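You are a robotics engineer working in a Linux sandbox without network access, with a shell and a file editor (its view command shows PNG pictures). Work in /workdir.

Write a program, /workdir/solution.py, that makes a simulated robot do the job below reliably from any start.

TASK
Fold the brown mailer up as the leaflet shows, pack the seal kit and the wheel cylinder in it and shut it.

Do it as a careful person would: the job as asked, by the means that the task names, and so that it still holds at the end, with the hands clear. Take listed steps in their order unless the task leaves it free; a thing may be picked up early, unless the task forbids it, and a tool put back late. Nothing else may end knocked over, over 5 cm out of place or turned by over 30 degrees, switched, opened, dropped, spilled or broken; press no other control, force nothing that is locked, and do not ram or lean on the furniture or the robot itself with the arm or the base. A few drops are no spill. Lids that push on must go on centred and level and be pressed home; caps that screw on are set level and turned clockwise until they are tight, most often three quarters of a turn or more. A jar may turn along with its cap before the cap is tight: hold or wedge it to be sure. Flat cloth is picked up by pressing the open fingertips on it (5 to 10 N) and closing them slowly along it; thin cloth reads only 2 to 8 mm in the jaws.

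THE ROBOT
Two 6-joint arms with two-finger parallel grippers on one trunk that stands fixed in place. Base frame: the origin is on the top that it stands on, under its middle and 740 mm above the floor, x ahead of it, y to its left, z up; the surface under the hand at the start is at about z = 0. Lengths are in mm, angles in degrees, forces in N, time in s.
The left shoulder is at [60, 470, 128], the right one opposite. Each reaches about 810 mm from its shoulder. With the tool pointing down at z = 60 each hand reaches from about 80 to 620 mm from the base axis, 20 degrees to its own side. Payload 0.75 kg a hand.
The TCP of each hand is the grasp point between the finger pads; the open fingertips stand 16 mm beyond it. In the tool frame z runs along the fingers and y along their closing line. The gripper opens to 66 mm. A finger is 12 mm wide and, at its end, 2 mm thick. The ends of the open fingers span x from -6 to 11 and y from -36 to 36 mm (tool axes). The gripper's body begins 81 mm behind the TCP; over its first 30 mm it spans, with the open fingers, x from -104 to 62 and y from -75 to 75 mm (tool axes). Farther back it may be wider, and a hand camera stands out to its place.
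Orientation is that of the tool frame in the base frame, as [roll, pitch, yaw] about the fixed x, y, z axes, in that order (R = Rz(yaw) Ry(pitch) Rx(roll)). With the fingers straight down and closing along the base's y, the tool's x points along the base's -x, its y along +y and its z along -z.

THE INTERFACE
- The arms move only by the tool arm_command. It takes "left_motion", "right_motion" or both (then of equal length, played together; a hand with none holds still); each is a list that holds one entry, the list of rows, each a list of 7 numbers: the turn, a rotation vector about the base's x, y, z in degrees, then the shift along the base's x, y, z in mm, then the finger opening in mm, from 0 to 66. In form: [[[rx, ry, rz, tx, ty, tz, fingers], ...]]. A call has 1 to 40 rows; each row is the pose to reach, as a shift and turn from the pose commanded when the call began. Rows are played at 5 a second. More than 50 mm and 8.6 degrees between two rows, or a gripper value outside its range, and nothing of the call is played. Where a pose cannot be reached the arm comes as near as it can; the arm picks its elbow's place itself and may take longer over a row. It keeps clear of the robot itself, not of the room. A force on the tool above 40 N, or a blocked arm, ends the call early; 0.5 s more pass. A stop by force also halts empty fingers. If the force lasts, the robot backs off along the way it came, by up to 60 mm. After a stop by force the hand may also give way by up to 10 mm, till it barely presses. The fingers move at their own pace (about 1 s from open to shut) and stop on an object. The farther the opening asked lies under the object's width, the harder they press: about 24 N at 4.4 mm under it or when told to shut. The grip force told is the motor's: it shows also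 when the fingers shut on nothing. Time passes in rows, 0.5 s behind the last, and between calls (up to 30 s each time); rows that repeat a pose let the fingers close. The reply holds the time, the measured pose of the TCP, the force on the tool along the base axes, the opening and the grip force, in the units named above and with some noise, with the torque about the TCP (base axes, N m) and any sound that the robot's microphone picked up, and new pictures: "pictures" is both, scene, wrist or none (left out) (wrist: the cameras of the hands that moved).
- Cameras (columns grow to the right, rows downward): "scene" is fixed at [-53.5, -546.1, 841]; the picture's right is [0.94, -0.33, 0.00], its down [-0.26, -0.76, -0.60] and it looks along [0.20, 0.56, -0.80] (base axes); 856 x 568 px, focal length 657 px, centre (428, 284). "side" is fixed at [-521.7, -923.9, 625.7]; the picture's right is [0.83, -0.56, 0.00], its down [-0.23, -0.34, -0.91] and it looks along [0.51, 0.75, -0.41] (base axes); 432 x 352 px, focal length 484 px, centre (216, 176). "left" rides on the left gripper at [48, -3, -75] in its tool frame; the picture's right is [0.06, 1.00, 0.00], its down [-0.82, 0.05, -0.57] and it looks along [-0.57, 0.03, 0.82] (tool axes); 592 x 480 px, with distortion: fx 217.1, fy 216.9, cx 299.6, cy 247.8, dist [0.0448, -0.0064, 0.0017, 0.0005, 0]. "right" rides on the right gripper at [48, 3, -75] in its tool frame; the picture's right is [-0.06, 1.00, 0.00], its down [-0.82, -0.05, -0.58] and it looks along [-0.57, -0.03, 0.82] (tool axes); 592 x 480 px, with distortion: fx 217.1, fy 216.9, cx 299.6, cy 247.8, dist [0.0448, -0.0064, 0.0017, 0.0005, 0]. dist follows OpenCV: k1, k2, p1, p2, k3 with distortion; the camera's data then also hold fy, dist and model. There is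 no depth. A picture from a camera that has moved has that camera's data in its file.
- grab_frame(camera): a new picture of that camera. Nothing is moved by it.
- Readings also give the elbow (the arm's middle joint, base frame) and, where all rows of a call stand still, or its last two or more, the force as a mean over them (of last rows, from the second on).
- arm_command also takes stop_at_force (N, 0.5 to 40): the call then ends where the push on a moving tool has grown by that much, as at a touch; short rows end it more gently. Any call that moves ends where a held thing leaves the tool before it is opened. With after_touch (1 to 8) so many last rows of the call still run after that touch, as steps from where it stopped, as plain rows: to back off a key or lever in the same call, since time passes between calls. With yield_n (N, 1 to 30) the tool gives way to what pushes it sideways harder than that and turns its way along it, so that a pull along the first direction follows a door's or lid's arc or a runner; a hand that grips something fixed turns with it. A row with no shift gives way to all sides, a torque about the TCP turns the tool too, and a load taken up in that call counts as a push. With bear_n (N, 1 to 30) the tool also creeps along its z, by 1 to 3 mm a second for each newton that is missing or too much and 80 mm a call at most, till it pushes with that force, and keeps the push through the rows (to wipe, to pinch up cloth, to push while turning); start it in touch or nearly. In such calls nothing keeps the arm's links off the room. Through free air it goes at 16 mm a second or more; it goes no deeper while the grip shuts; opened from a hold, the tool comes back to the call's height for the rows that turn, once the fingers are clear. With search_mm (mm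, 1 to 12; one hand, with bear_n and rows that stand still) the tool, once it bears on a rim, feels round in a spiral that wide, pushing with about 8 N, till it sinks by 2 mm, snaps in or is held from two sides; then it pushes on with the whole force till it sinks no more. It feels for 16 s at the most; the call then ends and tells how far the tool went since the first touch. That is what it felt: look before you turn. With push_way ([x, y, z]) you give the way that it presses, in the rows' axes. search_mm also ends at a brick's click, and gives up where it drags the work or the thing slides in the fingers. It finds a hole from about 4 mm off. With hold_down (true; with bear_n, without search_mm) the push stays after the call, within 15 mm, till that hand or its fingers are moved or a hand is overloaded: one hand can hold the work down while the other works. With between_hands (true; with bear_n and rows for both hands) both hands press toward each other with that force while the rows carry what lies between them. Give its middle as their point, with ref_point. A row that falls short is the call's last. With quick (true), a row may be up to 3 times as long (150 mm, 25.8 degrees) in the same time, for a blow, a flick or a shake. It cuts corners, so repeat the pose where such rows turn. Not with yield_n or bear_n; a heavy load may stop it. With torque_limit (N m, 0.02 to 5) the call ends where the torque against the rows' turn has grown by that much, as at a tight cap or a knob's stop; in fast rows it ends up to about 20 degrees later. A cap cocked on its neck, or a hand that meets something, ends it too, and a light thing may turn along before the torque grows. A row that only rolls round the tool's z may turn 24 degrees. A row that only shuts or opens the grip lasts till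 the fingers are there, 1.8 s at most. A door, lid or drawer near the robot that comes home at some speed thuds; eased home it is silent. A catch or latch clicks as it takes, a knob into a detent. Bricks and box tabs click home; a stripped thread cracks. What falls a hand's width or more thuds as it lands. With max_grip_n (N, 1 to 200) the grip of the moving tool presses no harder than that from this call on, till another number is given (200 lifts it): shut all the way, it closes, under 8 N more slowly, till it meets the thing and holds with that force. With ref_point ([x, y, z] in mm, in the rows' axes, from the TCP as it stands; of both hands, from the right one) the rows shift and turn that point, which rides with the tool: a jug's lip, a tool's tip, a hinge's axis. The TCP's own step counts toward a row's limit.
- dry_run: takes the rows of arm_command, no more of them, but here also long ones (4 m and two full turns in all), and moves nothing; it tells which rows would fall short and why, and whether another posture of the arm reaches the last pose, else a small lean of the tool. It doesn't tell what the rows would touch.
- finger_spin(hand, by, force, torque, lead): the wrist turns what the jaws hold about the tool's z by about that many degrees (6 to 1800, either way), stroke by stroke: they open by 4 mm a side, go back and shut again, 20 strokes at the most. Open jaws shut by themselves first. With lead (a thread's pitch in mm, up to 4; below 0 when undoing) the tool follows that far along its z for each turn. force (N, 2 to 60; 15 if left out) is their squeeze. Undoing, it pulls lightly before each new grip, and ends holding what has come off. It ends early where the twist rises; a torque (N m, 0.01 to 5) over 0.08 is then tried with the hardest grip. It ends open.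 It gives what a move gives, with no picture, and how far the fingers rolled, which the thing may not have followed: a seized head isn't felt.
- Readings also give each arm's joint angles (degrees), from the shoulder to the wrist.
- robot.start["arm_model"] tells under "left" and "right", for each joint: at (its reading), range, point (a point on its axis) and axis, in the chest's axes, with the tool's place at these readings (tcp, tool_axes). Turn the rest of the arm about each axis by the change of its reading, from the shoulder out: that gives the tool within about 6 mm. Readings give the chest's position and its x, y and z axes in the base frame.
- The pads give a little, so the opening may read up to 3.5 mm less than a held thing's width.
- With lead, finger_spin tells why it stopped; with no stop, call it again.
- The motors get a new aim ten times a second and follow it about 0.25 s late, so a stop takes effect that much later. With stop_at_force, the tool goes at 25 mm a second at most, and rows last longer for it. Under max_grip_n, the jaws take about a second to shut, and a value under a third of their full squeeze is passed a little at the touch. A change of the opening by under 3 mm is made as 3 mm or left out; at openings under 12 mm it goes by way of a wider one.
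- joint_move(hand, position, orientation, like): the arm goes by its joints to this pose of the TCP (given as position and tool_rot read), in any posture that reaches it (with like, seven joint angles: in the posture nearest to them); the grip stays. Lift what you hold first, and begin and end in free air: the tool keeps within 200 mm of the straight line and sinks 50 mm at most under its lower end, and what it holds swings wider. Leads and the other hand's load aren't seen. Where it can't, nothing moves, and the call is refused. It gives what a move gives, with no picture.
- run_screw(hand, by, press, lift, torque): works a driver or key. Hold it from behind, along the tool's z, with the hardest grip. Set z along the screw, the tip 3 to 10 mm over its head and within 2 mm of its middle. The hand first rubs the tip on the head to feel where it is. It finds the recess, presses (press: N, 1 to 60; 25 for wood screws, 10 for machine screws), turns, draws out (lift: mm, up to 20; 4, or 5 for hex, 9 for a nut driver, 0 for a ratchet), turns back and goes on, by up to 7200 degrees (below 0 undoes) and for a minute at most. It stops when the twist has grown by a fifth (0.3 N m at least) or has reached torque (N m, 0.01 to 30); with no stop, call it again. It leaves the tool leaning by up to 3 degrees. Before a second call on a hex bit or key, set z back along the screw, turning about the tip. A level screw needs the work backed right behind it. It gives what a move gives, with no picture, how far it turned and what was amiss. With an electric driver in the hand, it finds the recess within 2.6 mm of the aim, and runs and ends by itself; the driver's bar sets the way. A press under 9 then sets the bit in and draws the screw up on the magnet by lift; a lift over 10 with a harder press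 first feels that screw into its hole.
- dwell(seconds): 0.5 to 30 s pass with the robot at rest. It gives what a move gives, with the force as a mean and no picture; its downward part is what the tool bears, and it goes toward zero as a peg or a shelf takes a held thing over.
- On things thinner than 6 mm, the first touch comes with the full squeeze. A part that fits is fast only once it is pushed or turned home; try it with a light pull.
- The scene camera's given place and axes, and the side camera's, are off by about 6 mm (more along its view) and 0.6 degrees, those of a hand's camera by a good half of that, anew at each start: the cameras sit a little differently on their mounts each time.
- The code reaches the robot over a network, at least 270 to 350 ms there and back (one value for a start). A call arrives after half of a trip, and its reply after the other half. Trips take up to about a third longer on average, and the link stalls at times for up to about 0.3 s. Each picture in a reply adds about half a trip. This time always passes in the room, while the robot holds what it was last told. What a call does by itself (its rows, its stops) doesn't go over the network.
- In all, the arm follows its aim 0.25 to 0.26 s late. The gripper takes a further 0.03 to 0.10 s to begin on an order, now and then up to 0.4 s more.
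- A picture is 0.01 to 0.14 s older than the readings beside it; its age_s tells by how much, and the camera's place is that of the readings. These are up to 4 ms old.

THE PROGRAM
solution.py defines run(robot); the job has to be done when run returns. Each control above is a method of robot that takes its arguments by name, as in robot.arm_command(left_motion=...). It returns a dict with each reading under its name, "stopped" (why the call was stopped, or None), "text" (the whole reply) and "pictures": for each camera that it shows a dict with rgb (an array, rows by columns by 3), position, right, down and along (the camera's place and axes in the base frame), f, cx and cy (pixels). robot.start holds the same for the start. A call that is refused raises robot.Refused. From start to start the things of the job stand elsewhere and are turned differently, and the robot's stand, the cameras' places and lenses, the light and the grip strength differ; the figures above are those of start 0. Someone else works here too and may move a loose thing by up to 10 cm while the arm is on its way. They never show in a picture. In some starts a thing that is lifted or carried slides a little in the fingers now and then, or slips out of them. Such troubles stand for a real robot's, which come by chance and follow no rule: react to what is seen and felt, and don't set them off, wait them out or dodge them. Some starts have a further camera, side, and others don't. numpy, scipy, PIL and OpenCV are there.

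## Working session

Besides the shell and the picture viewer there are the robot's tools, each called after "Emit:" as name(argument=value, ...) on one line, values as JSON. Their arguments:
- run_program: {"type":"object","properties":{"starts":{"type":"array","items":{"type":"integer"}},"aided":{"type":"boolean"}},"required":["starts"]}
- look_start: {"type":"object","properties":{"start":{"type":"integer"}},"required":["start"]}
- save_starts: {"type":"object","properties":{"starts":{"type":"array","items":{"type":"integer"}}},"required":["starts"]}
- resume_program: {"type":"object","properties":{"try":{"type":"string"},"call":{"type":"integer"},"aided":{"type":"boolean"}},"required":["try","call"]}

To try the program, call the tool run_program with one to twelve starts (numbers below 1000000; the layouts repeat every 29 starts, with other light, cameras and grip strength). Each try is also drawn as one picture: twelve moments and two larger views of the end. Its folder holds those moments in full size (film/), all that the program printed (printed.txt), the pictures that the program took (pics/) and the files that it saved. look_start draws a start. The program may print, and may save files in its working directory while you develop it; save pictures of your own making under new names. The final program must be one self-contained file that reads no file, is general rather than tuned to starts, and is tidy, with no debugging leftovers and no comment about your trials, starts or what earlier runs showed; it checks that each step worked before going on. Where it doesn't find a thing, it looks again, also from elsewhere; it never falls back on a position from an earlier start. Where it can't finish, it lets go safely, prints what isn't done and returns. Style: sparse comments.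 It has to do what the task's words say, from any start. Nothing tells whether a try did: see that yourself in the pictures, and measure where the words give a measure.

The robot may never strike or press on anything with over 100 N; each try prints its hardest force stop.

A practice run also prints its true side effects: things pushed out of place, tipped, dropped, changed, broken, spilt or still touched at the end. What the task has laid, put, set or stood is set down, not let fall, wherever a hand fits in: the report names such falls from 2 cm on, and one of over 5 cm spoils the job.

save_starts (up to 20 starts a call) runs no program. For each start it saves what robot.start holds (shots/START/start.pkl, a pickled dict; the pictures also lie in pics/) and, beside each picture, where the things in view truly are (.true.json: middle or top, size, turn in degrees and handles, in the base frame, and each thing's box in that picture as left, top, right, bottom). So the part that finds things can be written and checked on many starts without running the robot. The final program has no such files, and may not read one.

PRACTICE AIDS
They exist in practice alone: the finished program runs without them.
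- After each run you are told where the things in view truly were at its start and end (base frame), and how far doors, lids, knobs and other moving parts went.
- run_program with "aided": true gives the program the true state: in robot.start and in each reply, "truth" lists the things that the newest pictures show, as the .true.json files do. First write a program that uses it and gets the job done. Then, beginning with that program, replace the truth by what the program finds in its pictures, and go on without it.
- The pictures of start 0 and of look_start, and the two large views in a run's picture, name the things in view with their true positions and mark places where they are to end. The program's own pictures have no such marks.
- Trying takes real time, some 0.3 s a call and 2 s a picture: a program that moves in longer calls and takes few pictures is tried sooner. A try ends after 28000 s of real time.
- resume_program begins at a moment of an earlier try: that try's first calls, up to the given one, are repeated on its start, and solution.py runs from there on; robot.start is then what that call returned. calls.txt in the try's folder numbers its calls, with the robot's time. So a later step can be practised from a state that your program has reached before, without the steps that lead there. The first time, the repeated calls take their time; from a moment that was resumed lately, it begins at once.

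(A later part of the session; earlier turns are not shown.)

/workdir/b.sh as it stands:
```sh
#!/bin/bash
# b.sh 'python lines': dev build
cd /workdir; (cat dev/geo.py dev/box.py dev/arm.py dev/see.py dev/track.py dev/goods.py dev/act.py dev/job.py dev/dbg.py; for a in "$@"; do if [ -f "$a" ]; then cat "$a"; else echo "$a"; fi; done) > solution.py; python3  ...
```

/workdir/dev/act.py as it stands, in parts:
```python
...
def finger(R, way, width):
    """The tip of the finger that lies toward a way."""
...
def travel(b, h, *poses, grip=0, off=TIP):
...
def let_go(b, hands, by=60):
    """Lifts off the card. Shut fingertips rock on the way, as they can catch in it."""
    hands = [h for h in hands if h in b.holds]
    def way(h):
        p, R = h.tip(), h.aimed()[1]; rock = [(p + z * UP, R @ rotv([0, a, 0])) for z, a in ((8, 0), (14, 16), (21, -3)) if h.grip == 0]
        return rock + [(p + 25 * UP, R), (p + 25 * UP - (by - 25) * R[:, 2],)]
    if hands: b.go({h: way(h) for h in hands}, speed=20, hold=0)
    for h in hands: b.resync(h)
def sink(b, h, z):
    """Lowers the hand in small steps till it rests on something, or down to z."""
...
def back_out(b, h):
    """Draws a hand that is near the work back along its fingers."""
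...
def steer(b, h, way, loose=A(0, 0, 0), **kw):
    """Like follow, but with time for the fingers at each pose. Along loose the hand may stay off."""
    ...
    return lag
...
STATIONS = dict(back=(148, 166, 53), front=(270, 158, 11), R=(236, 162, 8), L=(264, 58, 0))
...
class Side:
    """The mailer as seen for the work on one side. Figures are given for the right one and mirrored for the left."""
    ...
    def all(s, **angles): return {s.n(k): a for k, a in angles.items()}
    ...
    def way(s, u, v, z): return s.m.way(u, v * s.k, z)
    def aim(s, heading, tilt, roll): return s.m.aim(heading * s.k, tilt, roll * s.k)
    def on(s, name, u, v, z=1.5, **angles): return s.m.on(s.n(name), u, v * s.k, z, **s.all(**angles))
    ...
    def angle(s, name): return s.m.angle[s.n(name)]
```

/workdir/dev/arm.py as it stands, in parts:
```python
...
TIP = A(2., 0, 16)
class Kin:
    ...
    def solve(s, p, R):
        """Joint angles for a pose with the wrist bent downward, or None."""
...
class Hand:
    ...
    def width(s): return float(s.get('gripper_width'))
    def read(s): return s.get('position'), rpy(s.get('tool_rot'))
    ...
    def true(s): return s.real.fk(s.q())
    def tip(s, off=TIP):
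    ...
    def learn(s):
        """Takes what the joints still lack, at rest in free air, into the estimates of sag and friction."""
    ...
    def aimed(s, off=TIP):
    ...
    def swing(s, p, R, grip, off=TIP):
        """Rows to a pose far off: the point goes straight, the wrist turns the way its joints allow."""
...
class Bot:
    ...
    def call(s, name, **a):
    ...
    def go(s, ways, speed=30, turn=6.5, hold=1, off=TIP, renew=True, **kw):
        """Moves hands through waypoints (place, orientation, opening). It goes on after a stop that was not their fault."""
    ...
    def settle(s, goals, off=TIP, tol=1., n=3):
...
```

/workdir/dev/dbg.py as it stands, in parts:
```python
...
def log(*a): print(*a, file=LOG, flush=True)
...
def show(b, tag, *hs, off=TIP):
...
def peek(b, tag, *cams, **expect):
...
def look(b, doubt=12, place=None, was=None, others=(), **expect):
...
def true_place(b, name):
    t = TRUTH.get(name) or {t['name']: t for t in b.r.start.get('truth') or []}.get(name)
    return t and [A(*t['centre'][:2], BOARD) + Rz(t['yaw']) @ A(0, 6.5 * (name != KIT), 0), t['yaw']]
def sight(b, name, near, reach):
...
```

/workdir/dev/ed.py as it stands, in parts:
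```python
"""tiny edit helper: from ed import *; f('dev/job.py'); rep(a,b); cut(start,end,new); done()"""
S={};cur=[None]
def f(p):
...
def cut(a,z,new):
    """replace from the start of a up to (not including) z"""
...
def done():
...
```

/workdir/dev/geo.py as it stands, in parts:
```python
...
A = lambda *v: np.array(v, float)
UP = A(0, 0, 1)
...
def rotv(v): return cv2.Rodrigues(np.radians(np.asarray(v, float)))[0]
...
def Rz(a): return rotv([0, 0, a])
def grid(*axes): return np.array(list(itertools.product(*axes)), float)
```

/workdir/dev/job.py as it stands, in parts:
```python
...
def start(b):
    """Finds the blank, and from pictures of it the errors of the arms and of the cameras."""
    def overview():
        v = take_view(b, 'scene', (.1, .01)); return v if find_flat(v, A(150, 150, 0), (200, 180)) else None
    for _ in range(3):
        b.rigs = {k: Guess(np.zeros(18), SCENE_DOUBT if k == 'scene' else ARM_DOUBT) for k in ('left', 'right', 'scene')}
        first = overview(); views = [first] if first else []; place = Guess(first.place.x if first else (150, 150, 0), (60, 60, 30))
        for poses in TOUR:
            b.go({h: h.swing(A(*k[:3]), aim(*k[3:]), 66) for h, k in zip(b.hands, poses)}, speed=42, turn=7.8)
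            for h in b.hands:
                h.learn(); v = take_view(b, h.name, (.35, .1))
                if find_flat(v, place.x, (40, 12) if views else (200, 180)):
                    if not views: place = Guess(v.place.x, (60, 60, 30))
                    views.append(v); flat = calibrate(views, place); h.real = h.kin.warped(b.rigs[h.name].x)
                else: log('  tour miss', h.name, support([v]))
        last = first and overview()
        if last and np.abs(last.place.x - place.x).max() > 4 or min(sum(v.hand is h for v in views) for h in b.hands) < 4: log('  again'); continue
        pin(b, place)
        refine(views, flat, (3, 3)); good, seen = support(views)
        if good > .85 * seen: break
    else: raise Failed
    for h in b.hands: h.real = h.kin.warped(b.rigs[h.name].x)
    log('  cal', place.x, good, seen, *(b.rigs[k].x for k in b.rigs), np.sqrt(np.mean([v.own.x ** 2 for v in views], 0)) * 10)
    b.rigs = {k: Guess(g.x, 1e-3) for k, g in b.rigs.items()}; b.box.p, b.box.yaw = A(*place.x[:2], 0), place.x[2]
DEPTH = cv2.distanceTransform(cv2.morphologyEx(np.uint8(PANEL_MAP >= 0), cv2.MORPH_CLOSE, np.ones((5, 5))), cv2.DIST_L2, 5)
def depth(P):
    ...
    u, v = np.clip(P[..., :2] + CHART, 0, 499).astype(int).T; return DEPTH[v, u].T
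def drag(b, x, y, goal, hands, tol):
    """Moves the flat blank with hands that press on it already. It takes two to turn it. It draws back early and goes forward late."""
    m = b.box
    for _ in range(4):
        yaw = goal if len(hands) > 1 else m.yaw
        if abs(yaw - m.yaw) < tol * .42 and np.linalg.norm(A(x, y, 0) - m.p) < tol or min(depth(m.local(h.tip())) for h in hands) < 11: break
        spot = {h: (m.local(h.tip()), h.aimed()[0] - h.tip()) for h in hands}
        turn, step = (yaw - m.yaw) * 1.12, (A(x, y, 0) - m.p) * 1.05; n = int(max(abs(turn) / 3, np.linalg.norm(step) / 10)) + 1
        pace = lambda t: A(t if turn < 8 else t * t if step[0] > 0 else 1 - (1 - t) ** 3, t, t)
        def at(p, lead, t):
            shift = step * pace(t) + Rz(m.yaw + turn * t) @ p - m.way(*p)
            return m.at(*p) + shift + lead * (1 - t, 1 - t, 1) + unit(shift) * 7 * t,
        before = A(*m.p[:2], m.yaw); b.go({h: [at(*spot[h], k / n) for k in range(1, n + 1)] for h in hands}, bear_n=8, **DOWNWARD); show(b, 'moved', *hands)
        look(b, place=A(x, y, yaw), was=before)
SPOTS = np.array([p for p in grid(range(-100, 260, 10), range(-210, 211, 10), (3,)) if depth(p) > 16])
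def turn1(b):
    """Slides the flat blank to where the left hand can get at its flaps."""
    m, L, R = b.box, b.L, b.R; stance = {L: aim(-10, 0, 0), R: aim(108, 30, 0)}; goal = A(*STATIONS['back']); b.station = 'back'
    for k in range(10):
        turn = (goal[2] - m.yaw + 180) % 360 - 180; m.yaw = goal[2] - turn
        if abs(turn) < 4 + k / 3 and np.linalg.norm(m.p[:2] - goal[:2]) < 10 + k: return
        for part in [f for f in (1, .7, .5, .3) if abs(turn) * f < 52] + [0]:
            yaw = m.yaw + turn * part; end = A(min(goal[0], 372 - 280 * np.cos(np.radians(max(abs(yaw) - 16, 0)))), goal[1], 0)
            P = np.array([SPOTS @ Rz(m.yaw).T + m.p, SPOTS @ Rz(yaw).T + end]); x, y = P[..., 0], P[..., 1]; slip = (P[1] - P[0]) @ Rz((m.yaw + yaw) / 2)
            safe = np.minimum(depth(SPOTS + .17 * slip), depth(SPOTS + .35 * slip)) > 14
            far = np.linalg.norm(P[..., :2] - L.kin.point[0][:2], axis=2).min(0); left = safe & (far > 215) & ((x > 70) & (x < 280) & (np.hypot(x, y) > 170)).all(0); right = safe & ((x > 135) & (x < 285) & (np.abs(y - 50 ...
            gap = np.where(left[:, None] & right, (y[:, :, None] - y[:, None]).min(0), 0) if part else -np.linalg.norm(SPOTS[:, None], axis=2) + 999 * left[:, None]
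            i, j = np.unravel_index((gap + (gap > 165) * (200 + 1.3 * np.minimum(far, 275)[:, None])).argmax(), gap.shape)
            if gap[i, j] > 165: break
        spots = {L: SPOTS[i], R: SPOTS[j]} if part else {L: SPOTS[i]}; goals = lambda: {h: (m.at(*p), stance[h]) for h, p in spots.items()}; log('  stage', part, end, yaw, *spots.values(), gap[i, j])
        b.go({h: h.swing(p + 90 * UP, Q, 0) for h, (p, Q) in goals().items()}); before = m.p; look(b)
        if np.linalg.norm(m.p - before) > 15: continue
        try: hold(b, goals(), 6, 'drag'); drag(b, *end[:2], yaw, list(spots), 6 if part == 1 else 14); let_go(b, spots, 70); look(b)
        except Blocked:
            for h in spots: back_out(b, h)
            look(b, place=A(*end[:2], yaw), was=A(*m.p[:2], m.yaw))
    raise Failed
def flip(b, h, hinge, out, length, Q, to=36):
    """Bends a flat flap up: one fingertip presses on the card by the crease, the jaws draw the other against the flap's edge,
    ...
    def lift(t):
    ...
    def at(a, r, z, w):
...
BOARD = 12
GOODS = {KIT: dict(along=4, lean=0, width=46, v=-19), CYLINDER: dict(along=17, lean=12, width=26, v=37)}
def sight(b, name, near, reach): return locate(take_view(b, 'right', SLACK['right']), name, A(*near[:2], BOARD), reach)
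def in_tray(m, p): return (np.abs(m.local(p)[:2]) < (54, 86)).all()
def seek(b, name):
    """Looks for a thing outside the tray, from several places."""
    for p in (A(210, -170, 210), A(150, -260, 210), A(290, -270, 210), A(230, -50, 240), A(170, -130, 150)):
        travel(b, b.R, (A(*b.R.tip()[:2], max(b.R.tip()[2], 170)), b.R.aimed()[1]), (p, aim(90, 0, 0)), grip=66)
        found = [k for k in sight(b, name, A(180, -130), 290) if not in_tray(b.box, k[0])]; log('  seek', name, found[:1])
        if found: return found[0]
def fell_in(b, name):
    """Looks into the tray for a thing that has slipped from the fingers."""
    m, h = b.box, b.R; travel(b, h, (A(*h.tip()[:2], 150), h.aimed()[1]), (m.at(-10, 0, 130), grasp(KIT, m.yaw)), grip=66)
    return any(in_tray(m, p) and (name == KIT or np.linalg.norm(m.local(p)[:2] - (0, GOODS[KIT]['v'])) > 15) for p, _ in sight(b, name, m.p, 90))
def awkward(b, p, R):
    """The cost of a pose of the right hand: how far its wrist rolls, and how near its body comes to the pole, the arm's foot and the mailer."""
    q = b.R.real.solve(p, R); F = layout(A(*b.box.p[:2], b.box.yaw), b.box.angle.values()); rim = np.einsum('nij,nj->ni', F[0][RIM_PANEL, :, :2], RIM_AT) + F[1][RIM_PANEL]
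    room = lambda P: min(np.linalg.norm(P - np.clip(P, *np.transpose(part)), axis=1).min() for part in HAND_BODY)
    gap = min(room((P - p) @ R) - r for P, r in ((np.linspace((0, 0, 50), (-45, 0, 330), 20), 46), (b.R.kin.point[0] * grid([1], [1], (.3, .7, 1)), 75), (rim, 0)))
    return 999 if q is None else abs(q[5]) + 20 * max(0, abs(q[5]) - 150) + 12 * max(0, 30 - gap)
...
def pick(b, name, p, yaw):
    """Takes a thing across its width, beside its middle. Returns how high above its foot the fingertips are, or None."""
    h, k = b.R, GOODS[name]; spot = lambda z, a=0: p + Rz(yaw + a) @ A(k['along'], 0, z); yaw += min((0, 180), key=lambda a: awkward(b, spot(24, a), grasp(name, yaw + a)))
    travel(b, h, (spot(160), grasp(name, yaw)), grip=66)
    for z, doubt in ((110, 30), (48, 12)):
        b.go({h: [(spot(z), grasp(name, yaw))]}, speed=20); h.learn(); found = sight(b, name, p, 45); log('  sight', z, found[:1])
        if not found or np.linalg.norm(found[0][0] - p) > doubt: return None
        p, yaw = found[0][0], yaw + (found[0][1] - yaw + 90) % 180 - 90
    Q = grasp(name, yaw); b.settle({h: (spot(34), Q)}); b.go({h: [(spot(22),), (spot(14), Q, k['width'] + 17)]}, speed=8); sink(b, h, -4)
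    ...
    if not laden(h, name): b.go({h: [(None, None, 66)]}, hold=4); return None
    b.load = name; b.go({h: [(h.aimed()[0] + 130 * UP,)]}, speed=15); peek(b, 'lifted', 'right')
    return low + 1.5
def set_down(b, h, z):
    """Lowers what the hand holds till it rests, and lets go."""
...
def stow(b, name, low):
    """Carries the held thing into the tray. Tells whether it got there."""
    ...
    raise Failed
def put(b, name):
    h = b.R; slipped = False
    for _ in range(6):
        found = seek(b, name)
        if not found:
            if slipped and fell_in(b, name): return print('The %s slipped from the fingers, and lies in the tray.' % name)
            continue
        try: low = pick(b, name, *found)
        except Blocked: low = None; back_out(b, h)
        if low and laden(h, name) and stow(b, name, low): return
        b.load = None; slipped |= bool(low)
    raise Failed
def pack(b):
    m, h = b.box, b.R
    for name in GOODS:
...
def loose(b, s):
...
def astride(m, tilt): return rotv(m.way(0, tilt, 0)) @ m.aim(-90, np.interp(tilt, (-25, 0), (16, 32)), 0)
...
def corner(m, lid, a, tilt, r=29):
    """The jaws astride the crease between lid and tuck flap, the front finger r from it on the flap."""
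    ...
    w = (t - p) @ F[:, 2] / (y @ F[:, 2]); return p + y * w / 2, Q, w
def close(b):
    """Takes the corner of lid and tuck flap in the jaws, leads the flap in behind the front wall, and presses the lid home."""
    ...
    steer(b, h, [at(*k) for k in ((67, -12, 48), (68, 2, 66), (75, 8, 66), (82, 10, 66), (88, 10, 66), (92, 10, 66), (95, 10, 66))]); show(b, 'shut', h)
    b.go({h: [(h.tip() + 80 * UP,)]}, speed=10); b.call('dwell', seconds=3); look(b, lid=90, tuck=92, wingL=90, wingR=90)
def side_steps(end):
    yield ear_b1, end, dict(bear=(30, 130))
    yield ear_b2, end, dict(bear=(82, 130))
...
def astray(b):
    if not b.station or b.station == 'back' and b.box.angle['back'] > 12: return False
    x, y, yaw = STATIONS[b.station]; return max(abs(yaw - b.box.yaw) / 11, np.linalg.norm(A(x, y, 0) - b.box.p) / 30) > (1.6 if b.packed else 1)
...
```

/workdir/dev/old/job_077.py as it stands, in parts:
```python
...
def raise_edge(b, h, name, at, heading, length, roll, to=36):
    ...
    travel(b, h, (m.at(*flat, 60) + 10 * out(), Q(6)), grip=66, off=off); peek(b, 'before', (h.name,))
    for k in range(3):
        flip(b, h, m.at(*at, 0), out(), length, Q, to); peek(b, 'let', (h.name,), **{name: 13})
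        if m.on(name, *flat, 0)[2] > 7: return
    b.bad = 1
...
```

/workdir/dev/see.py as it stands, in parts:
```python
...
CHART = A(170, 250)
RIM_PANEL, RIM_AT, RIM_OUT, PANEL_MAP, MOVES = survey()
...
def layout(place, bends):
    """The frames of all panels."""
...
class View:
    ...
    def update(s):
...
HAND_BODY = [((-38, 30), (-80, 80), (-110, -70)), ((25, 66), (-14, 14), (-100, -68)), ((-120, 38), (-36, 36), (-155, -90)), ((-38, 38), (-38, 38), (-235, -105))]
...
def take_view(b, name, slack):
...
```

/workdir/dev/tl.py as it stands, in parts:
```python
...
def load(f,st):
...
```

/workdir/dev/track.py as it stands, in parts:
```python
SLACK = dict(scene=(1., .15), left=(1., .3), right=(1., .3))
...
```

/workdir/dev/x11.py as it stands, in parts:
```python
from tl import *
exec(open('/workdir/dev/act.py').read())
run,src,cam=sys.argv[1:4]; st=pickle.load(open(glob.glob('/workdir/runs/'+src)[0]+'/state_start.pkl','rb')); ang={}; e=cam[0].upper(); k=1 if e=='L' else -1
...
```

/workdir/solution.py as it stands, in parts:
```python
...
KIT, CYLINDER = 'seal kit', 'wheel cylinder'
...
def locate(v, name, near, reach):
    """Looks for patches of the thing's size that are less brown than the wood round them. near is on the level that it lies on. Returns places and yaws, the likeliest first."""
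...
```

```bash
cd /workdir/dev; cp job.py old/job_090.py; cp act.py old/act_090.py; cp goods.py old/goods_090.py; cat ed.py; python3 - <<'EOF'
from ed import *
f('dev/job.py')
cut("DEPTH = cv2", "def drag(", '''DEPTH = cv2.distanceTransform(np.uint8(PANEL_MAP >= 0), cv2.DIST_L2, 5)
def depth(P):
    """How far points lie from the flat blank's edges, slits and slots, in which a fingertip would wedge."""
    u, v = np.clip(P[..., :2] + CHART, 0, 499).astype(int).T; slot = np.hypot(np.maximum(np.abs(P[..., 0]) - 12, 0), np.abs(P[..., 1]) - 83)
    return np.minimum(DEPTH[v, u].T, slot)
''')
cut("def turn1(b):", "        b.go({h: h.swing(p + 90 * UP, Q, 0)", '''def plan_drag(b, goal):
    """The longest stage toward a pose for which both hands find spots to press on, far enough apart. Returns its end and the spots."""
    m, L, R = b.box, b.L, b.R; turn = goal[2] - m.yaw
    for part in [f for f in (1, .85, .7, .5, .35, .2) if abs(turn) * f < 52] + [0]:
        yaw = m.yaw + turn * part; end = A(min(goal[0], 372 - 280 * np.cos(np.radians(max(abs(yaw) - 16, 0)))), goal[1], 0)
        P = np.array([SPOTS @ Rz(m.yaw).T + m.p, SPOTS @ Rz(yaw).T + end]); x, y = P[..., 0], P[..., 1]; slip = (P[1] - P[0]) @ Rz((m.yaw + yaw) / 2)
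        safe = np.minimum(depth(SPOTS + .17 * slip), depth(SPOTS + .35 * slip)) > 13; far = np.linalg.norm(P[..., :2] - L.kin.point[0][:2], axis=2).min(0)
        left = safe & (far > 215) & ((x > 70) & (x < 280) & (np.hypot(x, y) > 170)).all(0); right = safe & ((x > 135) & (x < 285) & (np.abs(y - 50) < 75)).all(0)
        if not part: return A(*end[:2], yaw), {L: SPOTS[(999 * left - np.linalg.norm(SPOTS, axis=1)).argmax()]}
        gap = np.where(left[:, None] & right, (y[:, :, None] - y[:, None]).min(0), 0)
        i, j = np.unravel_index((gap + (gap > 165) * (200 + 1.3 * np.minimum(far, 275)[:, None])).argmax(), gap.shape)
        if gap[i, j] > 165: return A(*end[:2], yaw), {L: SPOTS[i], R: SPOTS[j]}
def turn1(b):
    """Slides the flat blank to where the left hand can get at its flaps."""
    m = b.box; stance = {b.L: aim(-10, 0, 0), b.R: aim(108, 30, 0)}; goal = A(*STATIONS['back']); b.station = 'back'
    for k in range(10):
        turn = (goal[2] - m.yaw + 180) % 360 - 180; m.yaw = goal[2] - turn
        if abs(turn) < 4 + k / 3 and np.linalg.norm(m.p[:2] - goal[:2]) < 10 + k: return
        end, spots = plan_drag(b, goal); goals = lambda: {h: (m.at(*p), stance[h]) for h, p in spots.items()}; log('  stage', end, *spots.values())
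''')
rep("drag(b, *end[:2], yaw, list(spots), 6 if part == 1 else 14)", "drag(b, *end, list(spots), 6 if abs(end[2] - goal[2]) < 1 else 14)")
rep("look(b, place=A(*end[:2], yaw), was=A(*m.p[:2], m.yaw))", "look(b, place=end, was=A(*m.p[:2], m.yaw))")
rep("""    for _ in range(3):
        flip(b, h, m.at(*at, 0), out(), length, Q);""", """    for k in range(3):
        flip(b, h, m.at(*at, 0), out(), length + 2 * k, Q);""")
done()
f('dev/act.py')
rep("""    if hands: b.go({h: way(h) for h in hands}, speed=20, hold=0)
""", """    for _ in range(2 * bool(hands)):
        try: b.go({h: way(h) for h in hands}, speed=20, turn=4, hold=0); break
        except Blocked: continue
""")
done()
EOF
cat > /tmp/pl.py <<'E'
import sys,pickle,glob,json; sys.path.insert(0,'/workdir/dev')
import numpy as np
src=''.join(open('/workdir/dev/%s.py'%k).read() for k in 'geo box arm see track goods act job'.split())
G={'log':print}; exec(src,G); globals().update(G)
np.set_printoptions(precision=0,suppress=True)
rng=np.random.default_rng(1); tot=[]
for n in range(29):
    s=pickle.load(open('/workdir/shots/%d/start.pkl'%n,'rb'))
    class R_: start=s
    b=Bot(R_); m=b.box
    t=[k for f in glob.glob('/workdir/shots/%d/pics/*.true.json'%n) for k in (lambda j: j if isinstance(j,list) else j['things'])(json.load(open(f))) if k['name']=='brown mailer'][0]
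    for rep in range(6):
        m.p=A(*t['centre'][:2],0); m.yaw=t['yaw']+90; goal=A(*STATIONS['back']); out=[]
        for k in range(10):
            if abs(goal[2]-m.yaw)<4+k/3 and np.linalg.norm(m.p[:2]-goal[:2])<10+k: break
            end,spots=plan_drag(b,goal); out.append('%.0f:%s'%(end[2],' '.join('%d,%d'%tuple(p[:2]) for p in spots.values())))
            last=abs(end[2]-goal[2])<1; e=.4 if last else 1
            m.p=A(*(end[:2]+e*(A(-10,12)+rng.normal(size=2)*5)),0); m.yaw=end[2]-(rng.uniform(0,7)*e if len(spots)>1 else 0)
        tot.append(len(out))
        if rep==0 or len(out)>4: print(n,A(*t['centre'][:2],t['yaw']+90),' | '.join(out))
print(np.bincount(tot))
E
python3 /tmp/pl.py
```

```text
"""tiny edit helper: from ed import *; f('dev/job.py'); rep(a,b); cut(start,end,new); done()"""
S={};cur=[None]
def f(p):
    cur[0]='/workdir/'+p
    if cur[0] not in S: S[cur[0]]=open(cur[0]).read()
def rep(a,b,all=False):
    s=S[cur[0]];assert a in s,'missing: '+a
    assert all or s.count(a)==1,'ambiguous: '+a
    S[cur[0]]=s.replace(a,b)
def cut(a,z,new):
    """replace from the start of a up to (not including) z"""
    s=S[cur[0]];i=s.index(a);j=s.index(z,i+1) if z else len(s);S[cur[0]]=s[:i]+new+s[j:]
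def add(new): S[cur[0]]+=new
def done():
    for p,s in S.items(): open(p,'w').write(s)
0 [159. 145.  11.] 53:110,-10 -10,-170
1 [ 83. 192.  39.] 53:250,30 -30,-180
2 [ 77. 198. -20.] 16:180,80 160,-110 | 27:210,50 10,-200 | 53:200,-10 -10,-160
3 [122. 178. -23.] 15:60,70 80,-110 | 33:200,50 80,-100 | 53:250,40 -30,-180
4 [ 79. 165.  14.] 28:210,30 80,-110 | 53:220,10 -30,-180
5 [145. 133.  28.] 53:140,-20 -30,-160
6 [ 47. 202.  13.] 13:20,-20 | 27:220,50 80,-110 | 53:210,0 -20,-180
7 [113. 189. -16.] 18:90,70 80,-110 | 35:220,30 0,-200 | 53:240,30 -30,-190
8 [110. 201. -34.] 10:100,70 160,-110 | 31:200,50 80,-100 | 53:230,20 -30,-180
9 [158. 263.  -8.] 44:70,20 0,-160 | 53:250,30 -30,-190
10 [161. 155. -32.] -2:90,60 160,-110 | 25:180,70 80,-110 | 53:200,-10 -30,-180
11 [ 93. 199.  29.] 53:230,30 -30,-180
12 [ 88. 191.  16.] 42:200,10 0,-180 | 53:200,0 -30,-190
13 [111. 133.  -8.] 22:100,70 80,-110 | 48:190,-10 -10,-190 | 53:240,40 -30,-190
14 [ 87. 186.  -8.] 22:180,90 80,-100 | 34:200,10 0,-200 | 53:220,10 -30,-190
15 [153. 151. -18.] 18:30,30 30,-150 | 29:220,40 10,-200 | 53:190,-10 -30,-180
16 [ 91. 209. -29.] 12:100,80 160,-110 | 32:200,50 80,-100 | 53:200,-10 -30,-190
17 [148. 127.  -5.] 44:60,40 0,-140 | 53:240,40 -30,-190
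18 [162. 111.  -3.] 45:50,40 -20,-130 | 53:250,30 -30,-190
19 [ 83. 188.  26.] 53:220,10 -20,-180
20 [141. 150.  -8.] 35:60,60 20,-120 | 53:240,40 -30,-190
21 [164. 188.   0.] 45:70,10 -20,-200 | 53:250,30 -30,-190
22 [ 73. 192.  21.] 43:230,30 0,-180 | 53:200,10 -30,-190
23 [163. 149. -32.] -2:40,60 90,-110 | 25:180,90 80,-90 | 48:200,-10 -10,-190 | 53:250,40 -30,-190
24 [145. 153. -13.] 33:60,60 20,-120 | 53:190,-10 -30,-190
25 [ 61. 181. -33.] 10:100,80 160,-100 | 29:190,60 80,-100 | 53:200,-10 -30,-180
26 [103. 206.  25.] 53:190,-10 -30,-180
27 [ 97. 204. -37.] 8:100,70 160,-110 | 29:190,60 80,-100 | 53:210,0 -20,-180
28 [108. 179.   3.] 28:170,20 20,-140 | 48:210,0 -20,-190 | 53:250,30 -30,-190
[ 0 36 59 68 11]
```

```bash
cd /workdir/dev; python3 - <<'EOF'
from ed import *
f('dev/act.py')
rep("""    for _ in range(2 * bool(hands)):
        try: b.go({h: way(h) for h in hands}, speed=20, turn=4, hold=0); break
        except Blocked: continue
""", """    lift = lambda: hands and b.go({h: way(h) for h in hands}, speed=20, turn=4, hold=0)
    try: lift()
    except Blocked: lift()
""")
f('dev/job.py')
cut("GOODS = {", "def in_tray(", '''GOODS = {KIT: dict(along=4, tilt=14, lean=0, width=46, v=-23), CYLINDER: dict(along=-17, tilt=2, lean=5, width=26, v=32)}
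def sight(b, name, near, reach): return locate(take_view(b, 'right', SLACK['right']), name, near, reach)
''')
rep("sight(b, name, A(180, -130), 290)", "sight(b, name, A(180, -130, BOARD), 290)")
cut("def fell_in(", "def set_down(", '''def seek_inside(b, name):
    """Looks into the tray for a thing that has slipped from the fingers."""
    m, h = b.box, b.R; travel(b, h, (A(*h.tip()[:2], 150), h.aimed()[1]), (m.at(-10, 0, 130), grasp(KIT, m.yaw)), grip=66); look(b)
    for p, yaw in sight(b, name, m.at(0, 0, 3), 90):
        if in_tray(m, p) and (name == KIT or np.linalg.norm(p - m.at(0, GOODS[KIT]['v'], 3)) > 15): return p, yaw
def awkward(b, p, R, width):
    """The cost of a pose of the right hand: how far its wrist rolls, and how near it comes to the pole, the arm's foot and the mailer."""
    q = b.R.real.solve(p, R); F = layout(A(*b.box.p[:2], b.box.yaw), b.box.angle.values()); rim = np.einsum('nij,nj->ni', F[0][RIM_PANEL, :, :2], RIM_AT) + F[1][RIM_PANEL]
    room = lambda P: min(np.linalg.norm(P - np.clip(P, *np.transpose(part)), axis=1).min() for part in HAND_BODY)
    gap = min(room((P - p) @ R) - r for P, r in ((np.linspace((0, 0, 50), (-45, 0, 330), 20), 46), (b.R.kin.point[0] * grid([1], [1], (.3, .7, 1)), 75), (rim, -22)))
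    x, y, back = (TIP - (rim - p) @ R).T; rub = np.min([7 + back / 3 - np.abs(x), width / 2 + 2 + .44 * back - np.abs(y), back, 90 - back], 0).max()
    return 9999 if q is None else abs(q[5]) + 20 * max(0, abs(q[5]) - 150) + 12 * max(0, 30 - gap) + 60 * max(0, rub)
def grasp(name, yaw, lean=0): return Rz(yaw) @ rotv([GOODS[name]['lean'] + lean, 0, 0]) @ aim(0, GOODS[name]['tilt'], 180)
def laden(h, name): return -6 < h.width() - GOODS[name]['width'] < 19
def pick(b, name, p, yaw):
    """Takes a thing across its width, beside its middle, with the fingertips close to its foot. Returns how high above it they are, or None."""
    h, k = b.R, GOODS[name]; along, opening = k['along'], k['width'] + 17; spot = lambda z, a=0: p + Rz(yaw + a) @ A(along, 0, z)
    cost, turn, lean = min((awkward(b, spot(4, a) - R @ TIP, R, opening) + 8 * abs(lean), a, lean) for a in (0, 180) for lean in (0, 8, -8, 16, -16) for R in [grasp(name, yaw + a, lean)])
    yaw += turn; Q = lambda: grasp(name, yaw, lean); above = lambda z: (spot(4) - (z - 4) * Q()[:, 2] * (1, 1, 0) * in_tray(b.box, p) * .5 + (z - 4) * UP, Q()); log('  stance', cost, turn, lean)
    if cost > 900: return None
    travel(b, h, (spot(160), Q()), grip=66)
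    for z, doubt in ((115, 30), (72, 15), (72, 15), (72, 15)):
        b.go({h: [above(z)]}, speed=20); h.learn(); found = sight(b, name, p, 45); log('  sight', z, found[:1])
        if not found or np.linalg.norm(found[0][0] - p) > doubt: return None
        p, yaw = found[0][0], yaw + (found[0][1] - yaw + 90) % 180 - 90
        if z > 100: continue
        b.go({h: [(*above(72), opening), above(34)]}, speed=14); b.settle({h: above(32)}); b.go({h: [above(12)]}, speed=8); sink(b, h, -4); high = h.tip()[2] - p[2]
        if -5 < high < 7: break
        if high < 0: p[2] = 0
        else: along += 3 * np.sign(along)
    else: b.go({h: [above(115)]}, speed=20); return None
    b.settle({h: (h.tip() + 1.5 * UP, Q())}, n=1); b.go({h: [(None, None, 0)]}, hold=7); show(b, 'grip', h)
    if not laden(h, name): b.go({h: [(None, None, opening)] * 4 + [above(115)]}, speed=20); return None
    b.load = name; b.go({h: [above(75), above(135)]}, speed=15); peek(b, 'lifted', 'right')
    return high + 3
''')
cut("def put(b, name):", "def pack(b):", '''def put(b, name):
    """Packs a thing. One that slips into the tray is taken up and set down again, where the fingers fit in."""
    h = b.R; slipped, tries_inside = False, 0
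    for _ in range(7):
        found = seek(b, name) or slipped and seek_inside(b, name)
        if not found: continue
        tries_inside += in_tray(b.box, found[0])
        if tries_inside > 2: return print('The %s slipped from the fingers, and lies in the tray as it fell.' % name)
        try: low = pick(b, name, *found)
        except Blocked: low = None; back_out(b, h)
        if low is not None and laden(h, name) and stow(b, name, low): return
        slipped |= bool(b.load); b.load = None
    raise Failed
''')
cut("def close(b):", "def side_steps(", '''def lead_in(b):
    """Takes the corner of lid and tuck flap in the jaws, and leads the flap in behind the front wall."""
    m, h = b.box, b.L; Q = lambda t: astride(m, t); k = m.angle
    at = lambda lid, a, r, t, w, off=1.5: (m.on('tuck', 216 + r, 10, -off, lid=lid, tuck=a) - Q(t) @ (finger(Q(t), m.way(-1, 0, 0), w) - TIP), Q(t), w)
    p = at(k['lid'], k['tuck'], 36, 0, 66, 18)[0]; travel(b, h, (p + m.way(-15, 140, 10), Q(0)), (p + m.way(0, 110, 10), Q(0)), grip=66); look(b)
    p = at(k['lid'], k['tuck'], 36, 0, 66, 18)[0]; b.go({h: [(p + m.way(0, 80, 10),), (p,)]}); h.learn(); peek(b, 'ready')
    steer(b, h, [at(*k) for k in ((k['lid'] + 4, 82, 36, 4, 66), (6, 100, 32, 10, 60), (6, 120, 29, 16, 46))])
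    steer(b, h, [corner(m, lid, 122, tilt) for lid, tilt in ((6, 20), (18, 10), (30, -2), (42, -13), (52, -22), (60, -26), (67, -28))])
def close(b):
    """Shuts the lid, and presses it home with the rear finger. A lid that is nearly shut is only pressed."""
    m, h = b.box, b.L; loose(b, Side(b, 'R')); Q = lambda t: astride(m, t); ajar = m.angle['lid']
    at = lambda a, t, w: (m.on('lid', 190, 10, -1, lid=a) - Q(t) @ (finger(Q(t), m.way(1, 0, 0), w) - TIP), Q(t), w)
    way = [k for k in ((67, -12, 48), (68, 2, 66), (75, 8, 66), (82, 10, 66), (88, 10, 66), (92, 10, 66), (95, 10, 66)) if k[0] > min(ajar, 82)]
    if ajar < 62: lead_in(b)
    else: p = at(ajar, 10, 66)[0]; travel(b, h, (p + 80 * UP, Q(10)), (p + 15 * UP, Q(10)), grip=66)
    steer(b, h, [at(*k) for k in way]); show(b, 'shut', h)
    b.go({h: [(h.tip() + 80 * UP,)]}, speed=10); b.call('dwell', seconds=3); look(b, lid=90, tuck=92, wingL=90, wingR=90, others=[dict(lid=45, tuck=75), dict(lid=10, tuck=72)])
''')
rep("""    if not b.station or b.station == 'back' and b.box.angle['back'] > 12: return False""", """    if not b.station or b.station == 'back' and b.box.angle['back'] > 12 or b.box.angle['lid'] > 40: return False""")
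done()
f('dev/dbg.py')
rep("A(*t['centre'][:2], BOARD) +", "A(*t['centre'][:2], BOARD if t['centre'][2] > 18 else 3) +")
done()
EOF
cd ..; cat /tmp/onlypack.py; cat mock.py | head -80
```

```text
def setup(b):
    m = b.box; peek(b, 'x'); m.p, m.yaw = A(268, 56, 0), 0.; m.angle.update(front=89, back=89, lid=-13, tuck=16, **{k + e: a for e in 'LR' for k, a in SEATED.items()})
    b.go({b.L: b.L.swing(m.at(-40, 230, 190), m.aim(-90, 20, 0), 0), b.R: b.R.swing(m.at(-60, -20, 140), m.aim(136, 12, -198), 66)})
    b.r.worst = {}
STEPS = [STEPS[0], (setup, '', {}), (pack, '', {})]
#!/usr/bin/env python3
"""mock.py START [draw az el tag...]: run solution.py on ideal kinematics; reports reach and clearances per call"""
import sys,os,pickle,json,glob,numpy as np
sys.path.insert(0,'/workdir/dev');import util
s=int(sys.argv[1]);D='/tmp/mock'+os.environ.get('J','');os.makedirs(D,exist_ok=True);os.chdir(D);ARG=sys.argv[2:]
exec(compile(open('/workdir/solution.py').read(),'solution.py','exec'));exec(open('/workdir/dev/chk.py').read())
st=pickle.load(open(f'/workdir/shots/{s}/start.pkl','rb'))
TT=[{t['name']:t for f in glob.glob(f'/workdir/shots/{k}/pics/*.true.json') for t in json.load(open(f))['things']} for k in range(29)];T=TT[s]
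ROOM=[];HIT={}
for k,t in enumerate(TT):
    if t is T or not os.environ.get('OWN'):
        for c in([leaflet(t['box leaflet'])] if 'box leaflet' in t else [])+goods(t): c.name=c.name[0]+str(k);ROOM.append((c,I3))
IMS=[];SUM={}
if os.environ.get('ST'): STATIONS.update(eval('dict(%s)'%os.environ['ST']))
if os.environ.get('STOP'): STOP=os.environ['STOP']
_log=log
def log(*a):
    _log(*a)
    if a[0]=='UNREACHABLE': k=STEP[0]+' UNR'+a[1][0];SUM[k]=min(SUM.get(k,(0,)),(-a[4],'',''))
class M:
    class Refused(Exception):pass
    def __init__(s):
        s.start=dict(st,truth=list(T.values()));s.s={k:v for k,v in s.start.items() if k not in('pictures','text')};s.worst={};s.first=True
        s.k={h:Kin(st['arm_model'][h],A(0,0,128)) for h in('left','right')};s.q={h:s.k[h].q0 for h in s.k};s.hist={h:[] for h in s.k};s.w={h:66 for h in s.k}
    def place(s,old):
        s.first=False
        for h in s.k: s.k[h]=Kin(old['arm_model'][h],A(0,0,128));s.q[h]=s.k[h].ik(*old[h]['cmd'],old[h]['aim'])[0];s.w[h]=old[h]['grip'];s.qa=None
        s.s=s.bot.last=old['last']
    def parts(s):
        return {h:hand_parts(s.k[h],s.q[h]-H.lead(s.q[h]),s.w[h]) for h,H in(('left',s.bot.L),('right',s.bot.R))}
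    def note(s,k,d):
        if d[0]<s.worst.get(k,(99,))[0]: s.worst[k]=d
    def check(s,moved):
        P=s.parts();s.note('hh',near(P['left'],P['right']))
        import inspect
        if any(f.function=='travel' for f in inspect.stack(0)):
            for h in moved: s.note(h[0]+'way',near(P[h],box_parts(s.bot.box)))
        for h in moved:
            X=[x for x in P[h] if x[0].name!='tip'];s.note(h[0]+'wp',(abs(s.q[h][4])-10,'',''));s.note(h[0]+'fix',near(P[h],[(c,I3) for c in FIX+ARMBASE]));s.note(h[0]+'low',lowest([x for x in X if x[0].name!='finger']))
            for r in ROOM:
                d=near(X[2:],[r],25)[0]
                if d<6 and STEP[0]!='pack': D=HIT.setdefault(STEP[0]+' '+h[0],{});D[r[0].name]=min(D.get(r[0].name,99),round(d))
    def expect(s,b,tag,e):
        m=b.box
        if s.first: t=T['brown mailer'];m.p,m.yaw=A(*t['centre'][:2],0),t['yaw']+90;s.first=False
        if 'pose' in e: x,y,m.yaw=e.pop('pose');m.p=A(x,y,0)
        m.angle.update(e);P=s.parts();B=box_parts(m)
        for h in P: s.note(h[0]+'box',near([x for x in P[h] if x[0].name!='tip'],[x for x in B if x[0].name!='base']))
        if os.environ.get('SUM'):
            for k,d in s.worst.items():
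                if k[1:] not in('box',) and d[0]<dict(h=22,fix=20,wp=8,way=6,low=8,room=10)[k[1:]]: SUM[tag.split(':')[0]+' '+k]=min(SUM.get(tag.split(':')[0]+' '+k,(99,)),d)
            s.worst={};return
        print(tag,*([s.q[h][3:].round() for h in s.q] if os.environ.get('Q') else []),' '.join('%s:%.0f(%s/%s)'%(k,*d) for k,d in s.worst.items() if d[0]<(25 if k=='hh' or 'fix' in k else 1 if d[1]=='finger' else 12)));s.worst={}
        if ARG and any(a in tag for a in ARG[3:]):
            for az in ARG[1].split(','):
                im=draw([((235,190,130),B),((120,150,255),P['left']),((120,230,140),P['right']),((200,200,200),[(c,I3) for c in FIX])],m.yaw+float(az),float(ARG[2]),m.at(20,0,80),520);cv2.putText(im,tag,(3,14),0,.5,(255,0,0));IMS.append(im)
    def arm_command(s,**a):
        hs=[h for h in s.k if h+'_motion' in a];P0={h:s.k[h].fk(s.q[h]) for h in hs};PP=dict(P0)
        for i in range(len(a[hs[0]+'_motion'][0])):
            big=0
            for h in hs:
                r=a[h+'_motion'][0][i];p,R=P0[h][0]+r[3:6],rotv(r[:3])@P0[h][1];pp,RR=PP[h];PP[h]=p,R;big+=np.linalg.norm(p-pp)+np.linalg.norm(logr(R@RR.T))
                assert np.linalg.norm(p-pp)<50 and np.linalg.norm(logr(R@RR.T))<8.6,('row too long',h,p-pp,logr(R@RR.T))
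                s.q[h],e=s.k[h].ik(p,R,s.q[h]);s.hist[h].append(s.q[h]);s.w[h]=59 if r[6]==45 else r[6]
            if big>3: s.check(hs)
        s.s=dict(s.s,stopped=None,text='click')
        for h in hs:
            q=np.zeros(7);q[JOINTS]=qa=s.q[h]-getattr(s.bot,h[0].upper()).lead(s.q[h]);p,R=s.k[h].fk(qa)
            s.s.update({h+'_position':p,h+'_tool_rot':Rot.from_matrix(R).as_euler('xyz',degrees=True),h+'_joint angles':q,h+'_gripper_width':s.w[h]})
        return s.s
    def dwell(s,**a): return s.s
    def joint_move(s,hand,position,orientation):
        s.q[hand]=s.k[hand].ik(A(*position),rpy(orientation),s.q[hand])[0];return s.arm_command(**{hand+"_motion":[[[0,0,0,0,0,0,s.w[hand]]]]})
    def grab_frame(s,camera): return dict(truth=s.start['truth'],pictures={})
m=M()
try: run(m);print('mock ok')
except Exception as e:
    import traceback;tb=traceback.extract_tb(e.__traceback__);L=open('/workdir/solution.py').read().split('\n');print('FAIL',repr(e),[(t.name,t.lineno,L[t.lineno-1].strip()[:90] if 'solution' in t.filename else '') for t in tb[3:6]])
print('; '.join('%s %.0f%s'%(k,d[0],'(%s/%s)'%d[1:] if d[1] else '') for k,d in SUM.items()))
print('; '.join(k+' '+','.join('%s:%d'%x for x in D.items()) for k,D in HIT.items()))
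```

```bash
cd /workdir/dev; python3 - <<'EOF'
from ed import *
f('dev/job.py')
rep("(rim, -22)))", "(rim, 0)))")
rep("""    cost, turn, lean = min((awkward(b, spot(4, a) - R @ TIP, R, opening) + 8 * abs(lean), a, lean) for a in (0, 180) for lean in (0, 8, -8, 16, -16) for R in [grasp(name, yaw + a, lean)])
    yaw += turn; Q = lambda: grasp(name, yaw, lean); above = lambda z: (spot(4) - (z - 4) * Q()[:, 2] * (1, 1, 0) * in_tray(b.box, p) * .5 + (z - 4) * UP, Q()); log('  stance', cost, turn, lean)
    if cost > 900: return None
    travel(b, h, (spot(160), Q()), grip=66)
""", """    def cost(turn, lean):
        R = grasp(name, yaw + turn, lean); askew = in_tray(b.box, p) and np.cos(np.radians(yaw + turn - b.box.yaw)) < .85
        return awkward(b, spot(4, turn) - R @ TIP, R, opening) + 8 * abs(lean) + 999 * askew
    least, turn, lean = min((cost(turn, lean), turn, lean) for turn in (0, 180) for lean in (0, 8, -8, 16, -16)); log('  stance', least, turn, lean)
    if least > 900: return None
    yaw += turn; above = lambda z: (spot(z), grasp(name, yaw, lean)); travel(b, h, above(160), grip=66)
""")
rep("b.settle({h: (h.tip() + 1.5 * UP, Q())}, n=1)", "b.settle({h: (h.tip() + 1.5 * UP, above(0)[1])}, n=1)")
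rep("b.go({h: [above(75), above(135)]}, speed=15)", "b.go({h: [(h.aimed()[0] + 130 * UP,)]}, speed=15)")
rep(", wingL=90, wingR=90, others=[dict(lid=45, tuck=75), dict(lid=10, tuck=72)])", ", wingL=90, wingR=90)")
done()
EOF
cd ..; grep -n "def true_place" -A4 dev/dbg.py; cat >> /tmp/onlypack.py <<'E'
_sink = sink
def sink(b, h, z):
    b.go({h: [(A(*h.aimed()[0][:2], 14 if h.tip()[1] < -100 else 6),)]}); peek(b, 'sunk')
E
./b.sh /tmp/onlypack.py; for s in 6 20 25; do OWN=1 Q=1 ./mock.py $s 2>&1 | grep -E 'pack|FAIL|left|right' | cut -c1-170; grep -E 'stance|UNR' /tmp/mock/log.txt; done
```

```text
54:def true_place(b, name):
55-    t = TRUTH.get(name) or {t['name']: t for t in b.r.start.get('truth') or []}.get(name)
56-    return t and [A(*t['centre'][:2], BOARD if t['centre'][2] > 18 else 3) + Rz(t['yaw']) @ A(0, 6.5 * (name != KIT), 0), t['yaw']]
57-def sight(b, name, near, reach):
58-    if MOCK: peek(b, 'sight'); return [true_place(b, name)]
pack:sight [ 16.  74. -58.] [ -1.  88. -26.] 
pack:sight [ 16.  74. -58.] [ 0. 84.  4.] 
pack:sight [ 16.  74. -58.] [ 0. 75.  4.] 
pack:sunk [ 16.  74. -58.] [ 0. 59.  4.] 
pack:sight [ 16.  74. -58.] [ 0. 72.  4.] 
pack:sunk [ 16.  74. -58.] [ 0. 59.  4.] 
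pack:sight [ 16.  74. -58.] [ 0. 72.  4.] 
pack:sunk [ 16.  74. -58.] [ 0. 59.  4.] 
pack:sight [ 16.  74. -58.] [ -1.  87. -26.] 
pack:sight [ 16.  74. -58.] [ 0. 84.  4.] 
pack:sight [ 16.  74. -58.] [ 0. 75.  4.] 
pack:sunk [ 16.  74. -58.] [ 0. 59.  4.] 
pack:sight [ 16.  74. -58.] [ 0. 72.  4.] 
pack:sunk [ 16.  74. -58.] [ 0. 59.  4.] 
pack:sight [ 16.  74. -58.] [ 0. 72.  4.] 
pack:sunk [ 16.  74. -58.] [ 0. 59.  4.] 
pack:sight [ 16.  74. -58.] [ -1.  87. -26.] 
pack:sight [ 16.  74. -58.] [ 0. 84.  4.] 
pack:sight [ 16.  74. -58.] [ 0. 75.  4.] 
pack:sunk [ 16.  74. -58.] [ 0. 59.  4.] 
pack:sight [ 16.  74. -58.] [ 0. 72.  4.] 
pack:sunk [ 16.  74. -58.] [ 0. 59.  4.] 
pack:sight [ 16.  74. -58.] [ 0. 72.  4.] 
pack:sunk [ 16.  74. -58.] [ 0. 59.  4.] 
pack:sight [ 16.  74. -58.] [ -1.  87. -26.] 
pack:sight [ 16.  74. -58.] [ 0. 84.  4.] 
pack:sight [ 16.  74. -58.] [ 0. 75.  4.] 
pack:sunk [ 16.  74. -58.] [ 0. 59.  4.] 
pack:sight [ 16.  74. -58.] [ 0. 72.  4.] 
pack:sunk [ 16.  74. -58.] [ 0. 59.  4.] 
pack:sight [ 16.  74. -58.] [ 0. 72.  4.] 
pack:sunk [ 16.  74. -58.] [ 0. 59.  4.] 
pack:sight [ 16.  74. -58.] [ -1.  87. -26.] 
pack:sight [ 16.  74. -58.] [ 0. 84.  4.] 
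pack:sight [ 16.  74. -58.] [ 0. 75.  4.] 
pack:sunk [ 16.  74. -58.] [ 0. 59.  4.] 
pack:sight [ 16.  74. -58.] [ 0. 72.  4.] 
pack:sunk [ 16.  74. -58.] [ 0. 59.  4.] 
pack:sight [ 16.  74. -58.] [ 0. 72.  4.] 
pack:sunk [ 16.  74. -58.] [ 0. 59.  4.] 
pack:sight [ 16.  74. -58.] [ -1.  87. -26.] 
pack:sight [ 16.  74. -58.] [ 0. 84.  4.] 
pack:sight [ 16.  74. -58.] [ 0. 75.  4.] 
pack:sunk [ 16.  74. -58.] [ 0. 59.  4.] 
pack:sight [ 16.  74. -58.] [ 0. 72.  4.] 
pack:sunk [ 16.  74. -58.] [ 0. 59.  4.] 
pack:sight [ 16.  74. -58.] [ 0. 72.  4.] 
pack:sunk [ 16.  74. -58.] [ 0. 59.  4.] 
pack:sight [ 16.  74. -58.] [ -1.  87. -26.] 
pack:sight [ 16.  74. -58.] [ 0. 84.  4.] 
pack:sight [ 16.  74. -58.] [ 0. 75.  4.] 
pack:sunk [ 16.  74. -58.] [ 0. 59.  4.] 
pack:sight [ 16.  74. -58.] [ 0. 72.  4.] 
pack:sunk [ 16.  74. -58.] [ 0. 59.  4.] 
pack:sight [ 16.  74. -58.] [ 0. 72.  4.] 
pack:sunk [ 16.  74. -58.] [ 0. 59.  4.] 
FAILED pack
pack:end [ 17.  74. -59.] [ 1. 83.  3.] 
left [  19.  -59.   92.  -58.   37. -135.] [136.  17. 162.  77. 106.  65.] maxstep [9. 9. 5. 6. 7. 7.]
right [  50.  -18.   36.  -38.   22. -103.] [ 81.  38. 137.  43. 104. 131.] maxstep [ 5.  9. 20.  9. 12. 13.]
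  stance 2.9974610765882472 0 0
  stance 2.9974610765882472 0 0
  stance 2.9974610765882472 0 0
  stance 2.9974610765882472 0 0
  stance 2.9974610765882472 0 0
  stance 2.9974610765882472 0 0
  stance 2.9974610765882472 0 0
pack:sight [ 16.  72. -58.] [ -1.  88. -26.] 
pack:sight [ 16.  72. -58.] [ -8.  88. -69.] 
pack:sight [ 16.  72. -58.] [ -9.  79. -68.] 
pack:sunk [ 16.  72. -58.] [-10.  61. -65.] 
pack:lifted [ 16.  72. -58.] [ -8.  91. -70.] rfix:24(tip/armbase)
pack:look [ 16.  72. -58.] [ -14.   77. -105.] 
pack:sunk [ 16.  72. -58.] [ -15.   65. -101.] 
pack:down [ 16.  72. -58.] [ -15.   65. -101.] 
pack:goods [ 16.  72. -58.] [ -14.   78. -105.] 
pack:sight [ 16.  72. -58.] [ -1.  88. -26.] 
pack:sight [ 16.  72. -58.] [ -5.  67. -73.] 
pack:sight [ 16.  72. -58.] [ -5.  57. -73.] 
pack:sunk [ 16.  72. -58.] [ -6.  40. -70.] 
pack:lifted [ 16.  72. -58.] [ -4.  70. -74.] 
pack:look [ 16.  72. -58.] [  -1.   87. -108.] 
pack:sunk [ 16.  72. -58.] [  -1.   73. -108.] rbox:0(finger/front)
pack:down [ 16.  72. -58.] [  -1.   73. -108.] rbox:0(finger/front)
pack:goods [ 16.  72. -58.] [  -1.   89. -108.] 
pack:look [ 16.  72. -58.] [ 21.  47. -44.] 
pack:end [ 17.  74. -59.] [ 22.  48. -45.] 
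left [  19.  -60.   59.  -59.   37. -136.] [136.  22. 163.  76. 107.  65.] maxstep [ 9.  9. 13.  6.  7.  7.]
right [  46.  -25.   35.  -37.   23. -109.] [ 90.  52. 145.  43.  99. 131.] maxstep [ 5. 12. 20.  9. 12. 13.]
  stance 194.58232686433035 180 -16
  stance 72.74227240753802 180 0
pack:sight [ 16.  73. -58.] [ -1.  88. -26.] 
pack:sight [ 16.  73. -58.] [10. 80. 44.] 
pack:sight [ 16.  73. -58.] [11. 71. 42.] 
pack:sunk [ 16.  73. -58.] [12. 57. 39.] 
pack:lifted [ 16.  73. -58.] [10. 83. 44.] 
pack:look [ 16.  73. -58.] [ -14.   76. -105.] 
pack:sunk [ 16.  73. -58.] [ -15.   64. -101.] 
pack:down [ 16.  73. -58.] [ -15.   64. -101.] 
pack:goods [ 16.  73. -58.] [ -14.   78. -105.] 
pack:sight [ 16.  73. -58.] [ -1.  88. -26.] 
pack:sight [ 16.  73. -58.] [-3. 78. 39.] 
pack:sight [ 16.  73. -58.] [-3. 68. 40.] 
pack:sunk [ 16.  73. -58.] [-4. 51. 41.] 
pack:lifted [ 16.  73. -58.] [-3. 81. 39.] 
pack:look [ 16.  73. -58.] [  -1.   86. -108.] 
pack:sunk [ 16.  73. -58.] [  -1.   72. -108.] rbox:1(finger/front)
pack:down [ 16.  73. -58.] [  -1.   72. -108.] rbox:1(finger/front)
pack:goods [ 16.  73. -58.] [  -1.   88. -108.] 
pack:look [ 16.  73. -58.] [ 21.  46. -44.] 
pack:end [ 17.  74. -59.] [ 22.  48. -45.] 
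left [  19.  -60.   85.  -58.   37. -135.] [136.  17. 163.  76. 106.  65.] maxstep [9. 9. 7. 6. 7. 7.]
right [  50.  -27.   36.  -38.   23. -109.] [ 82.  51. 146.  43.  99. 131.] maxstep [ 5. 12. 21.  9. 12. 13.]
  stance 39.13391058659748 180 0
  stance 40.330694762401286 180 0
```

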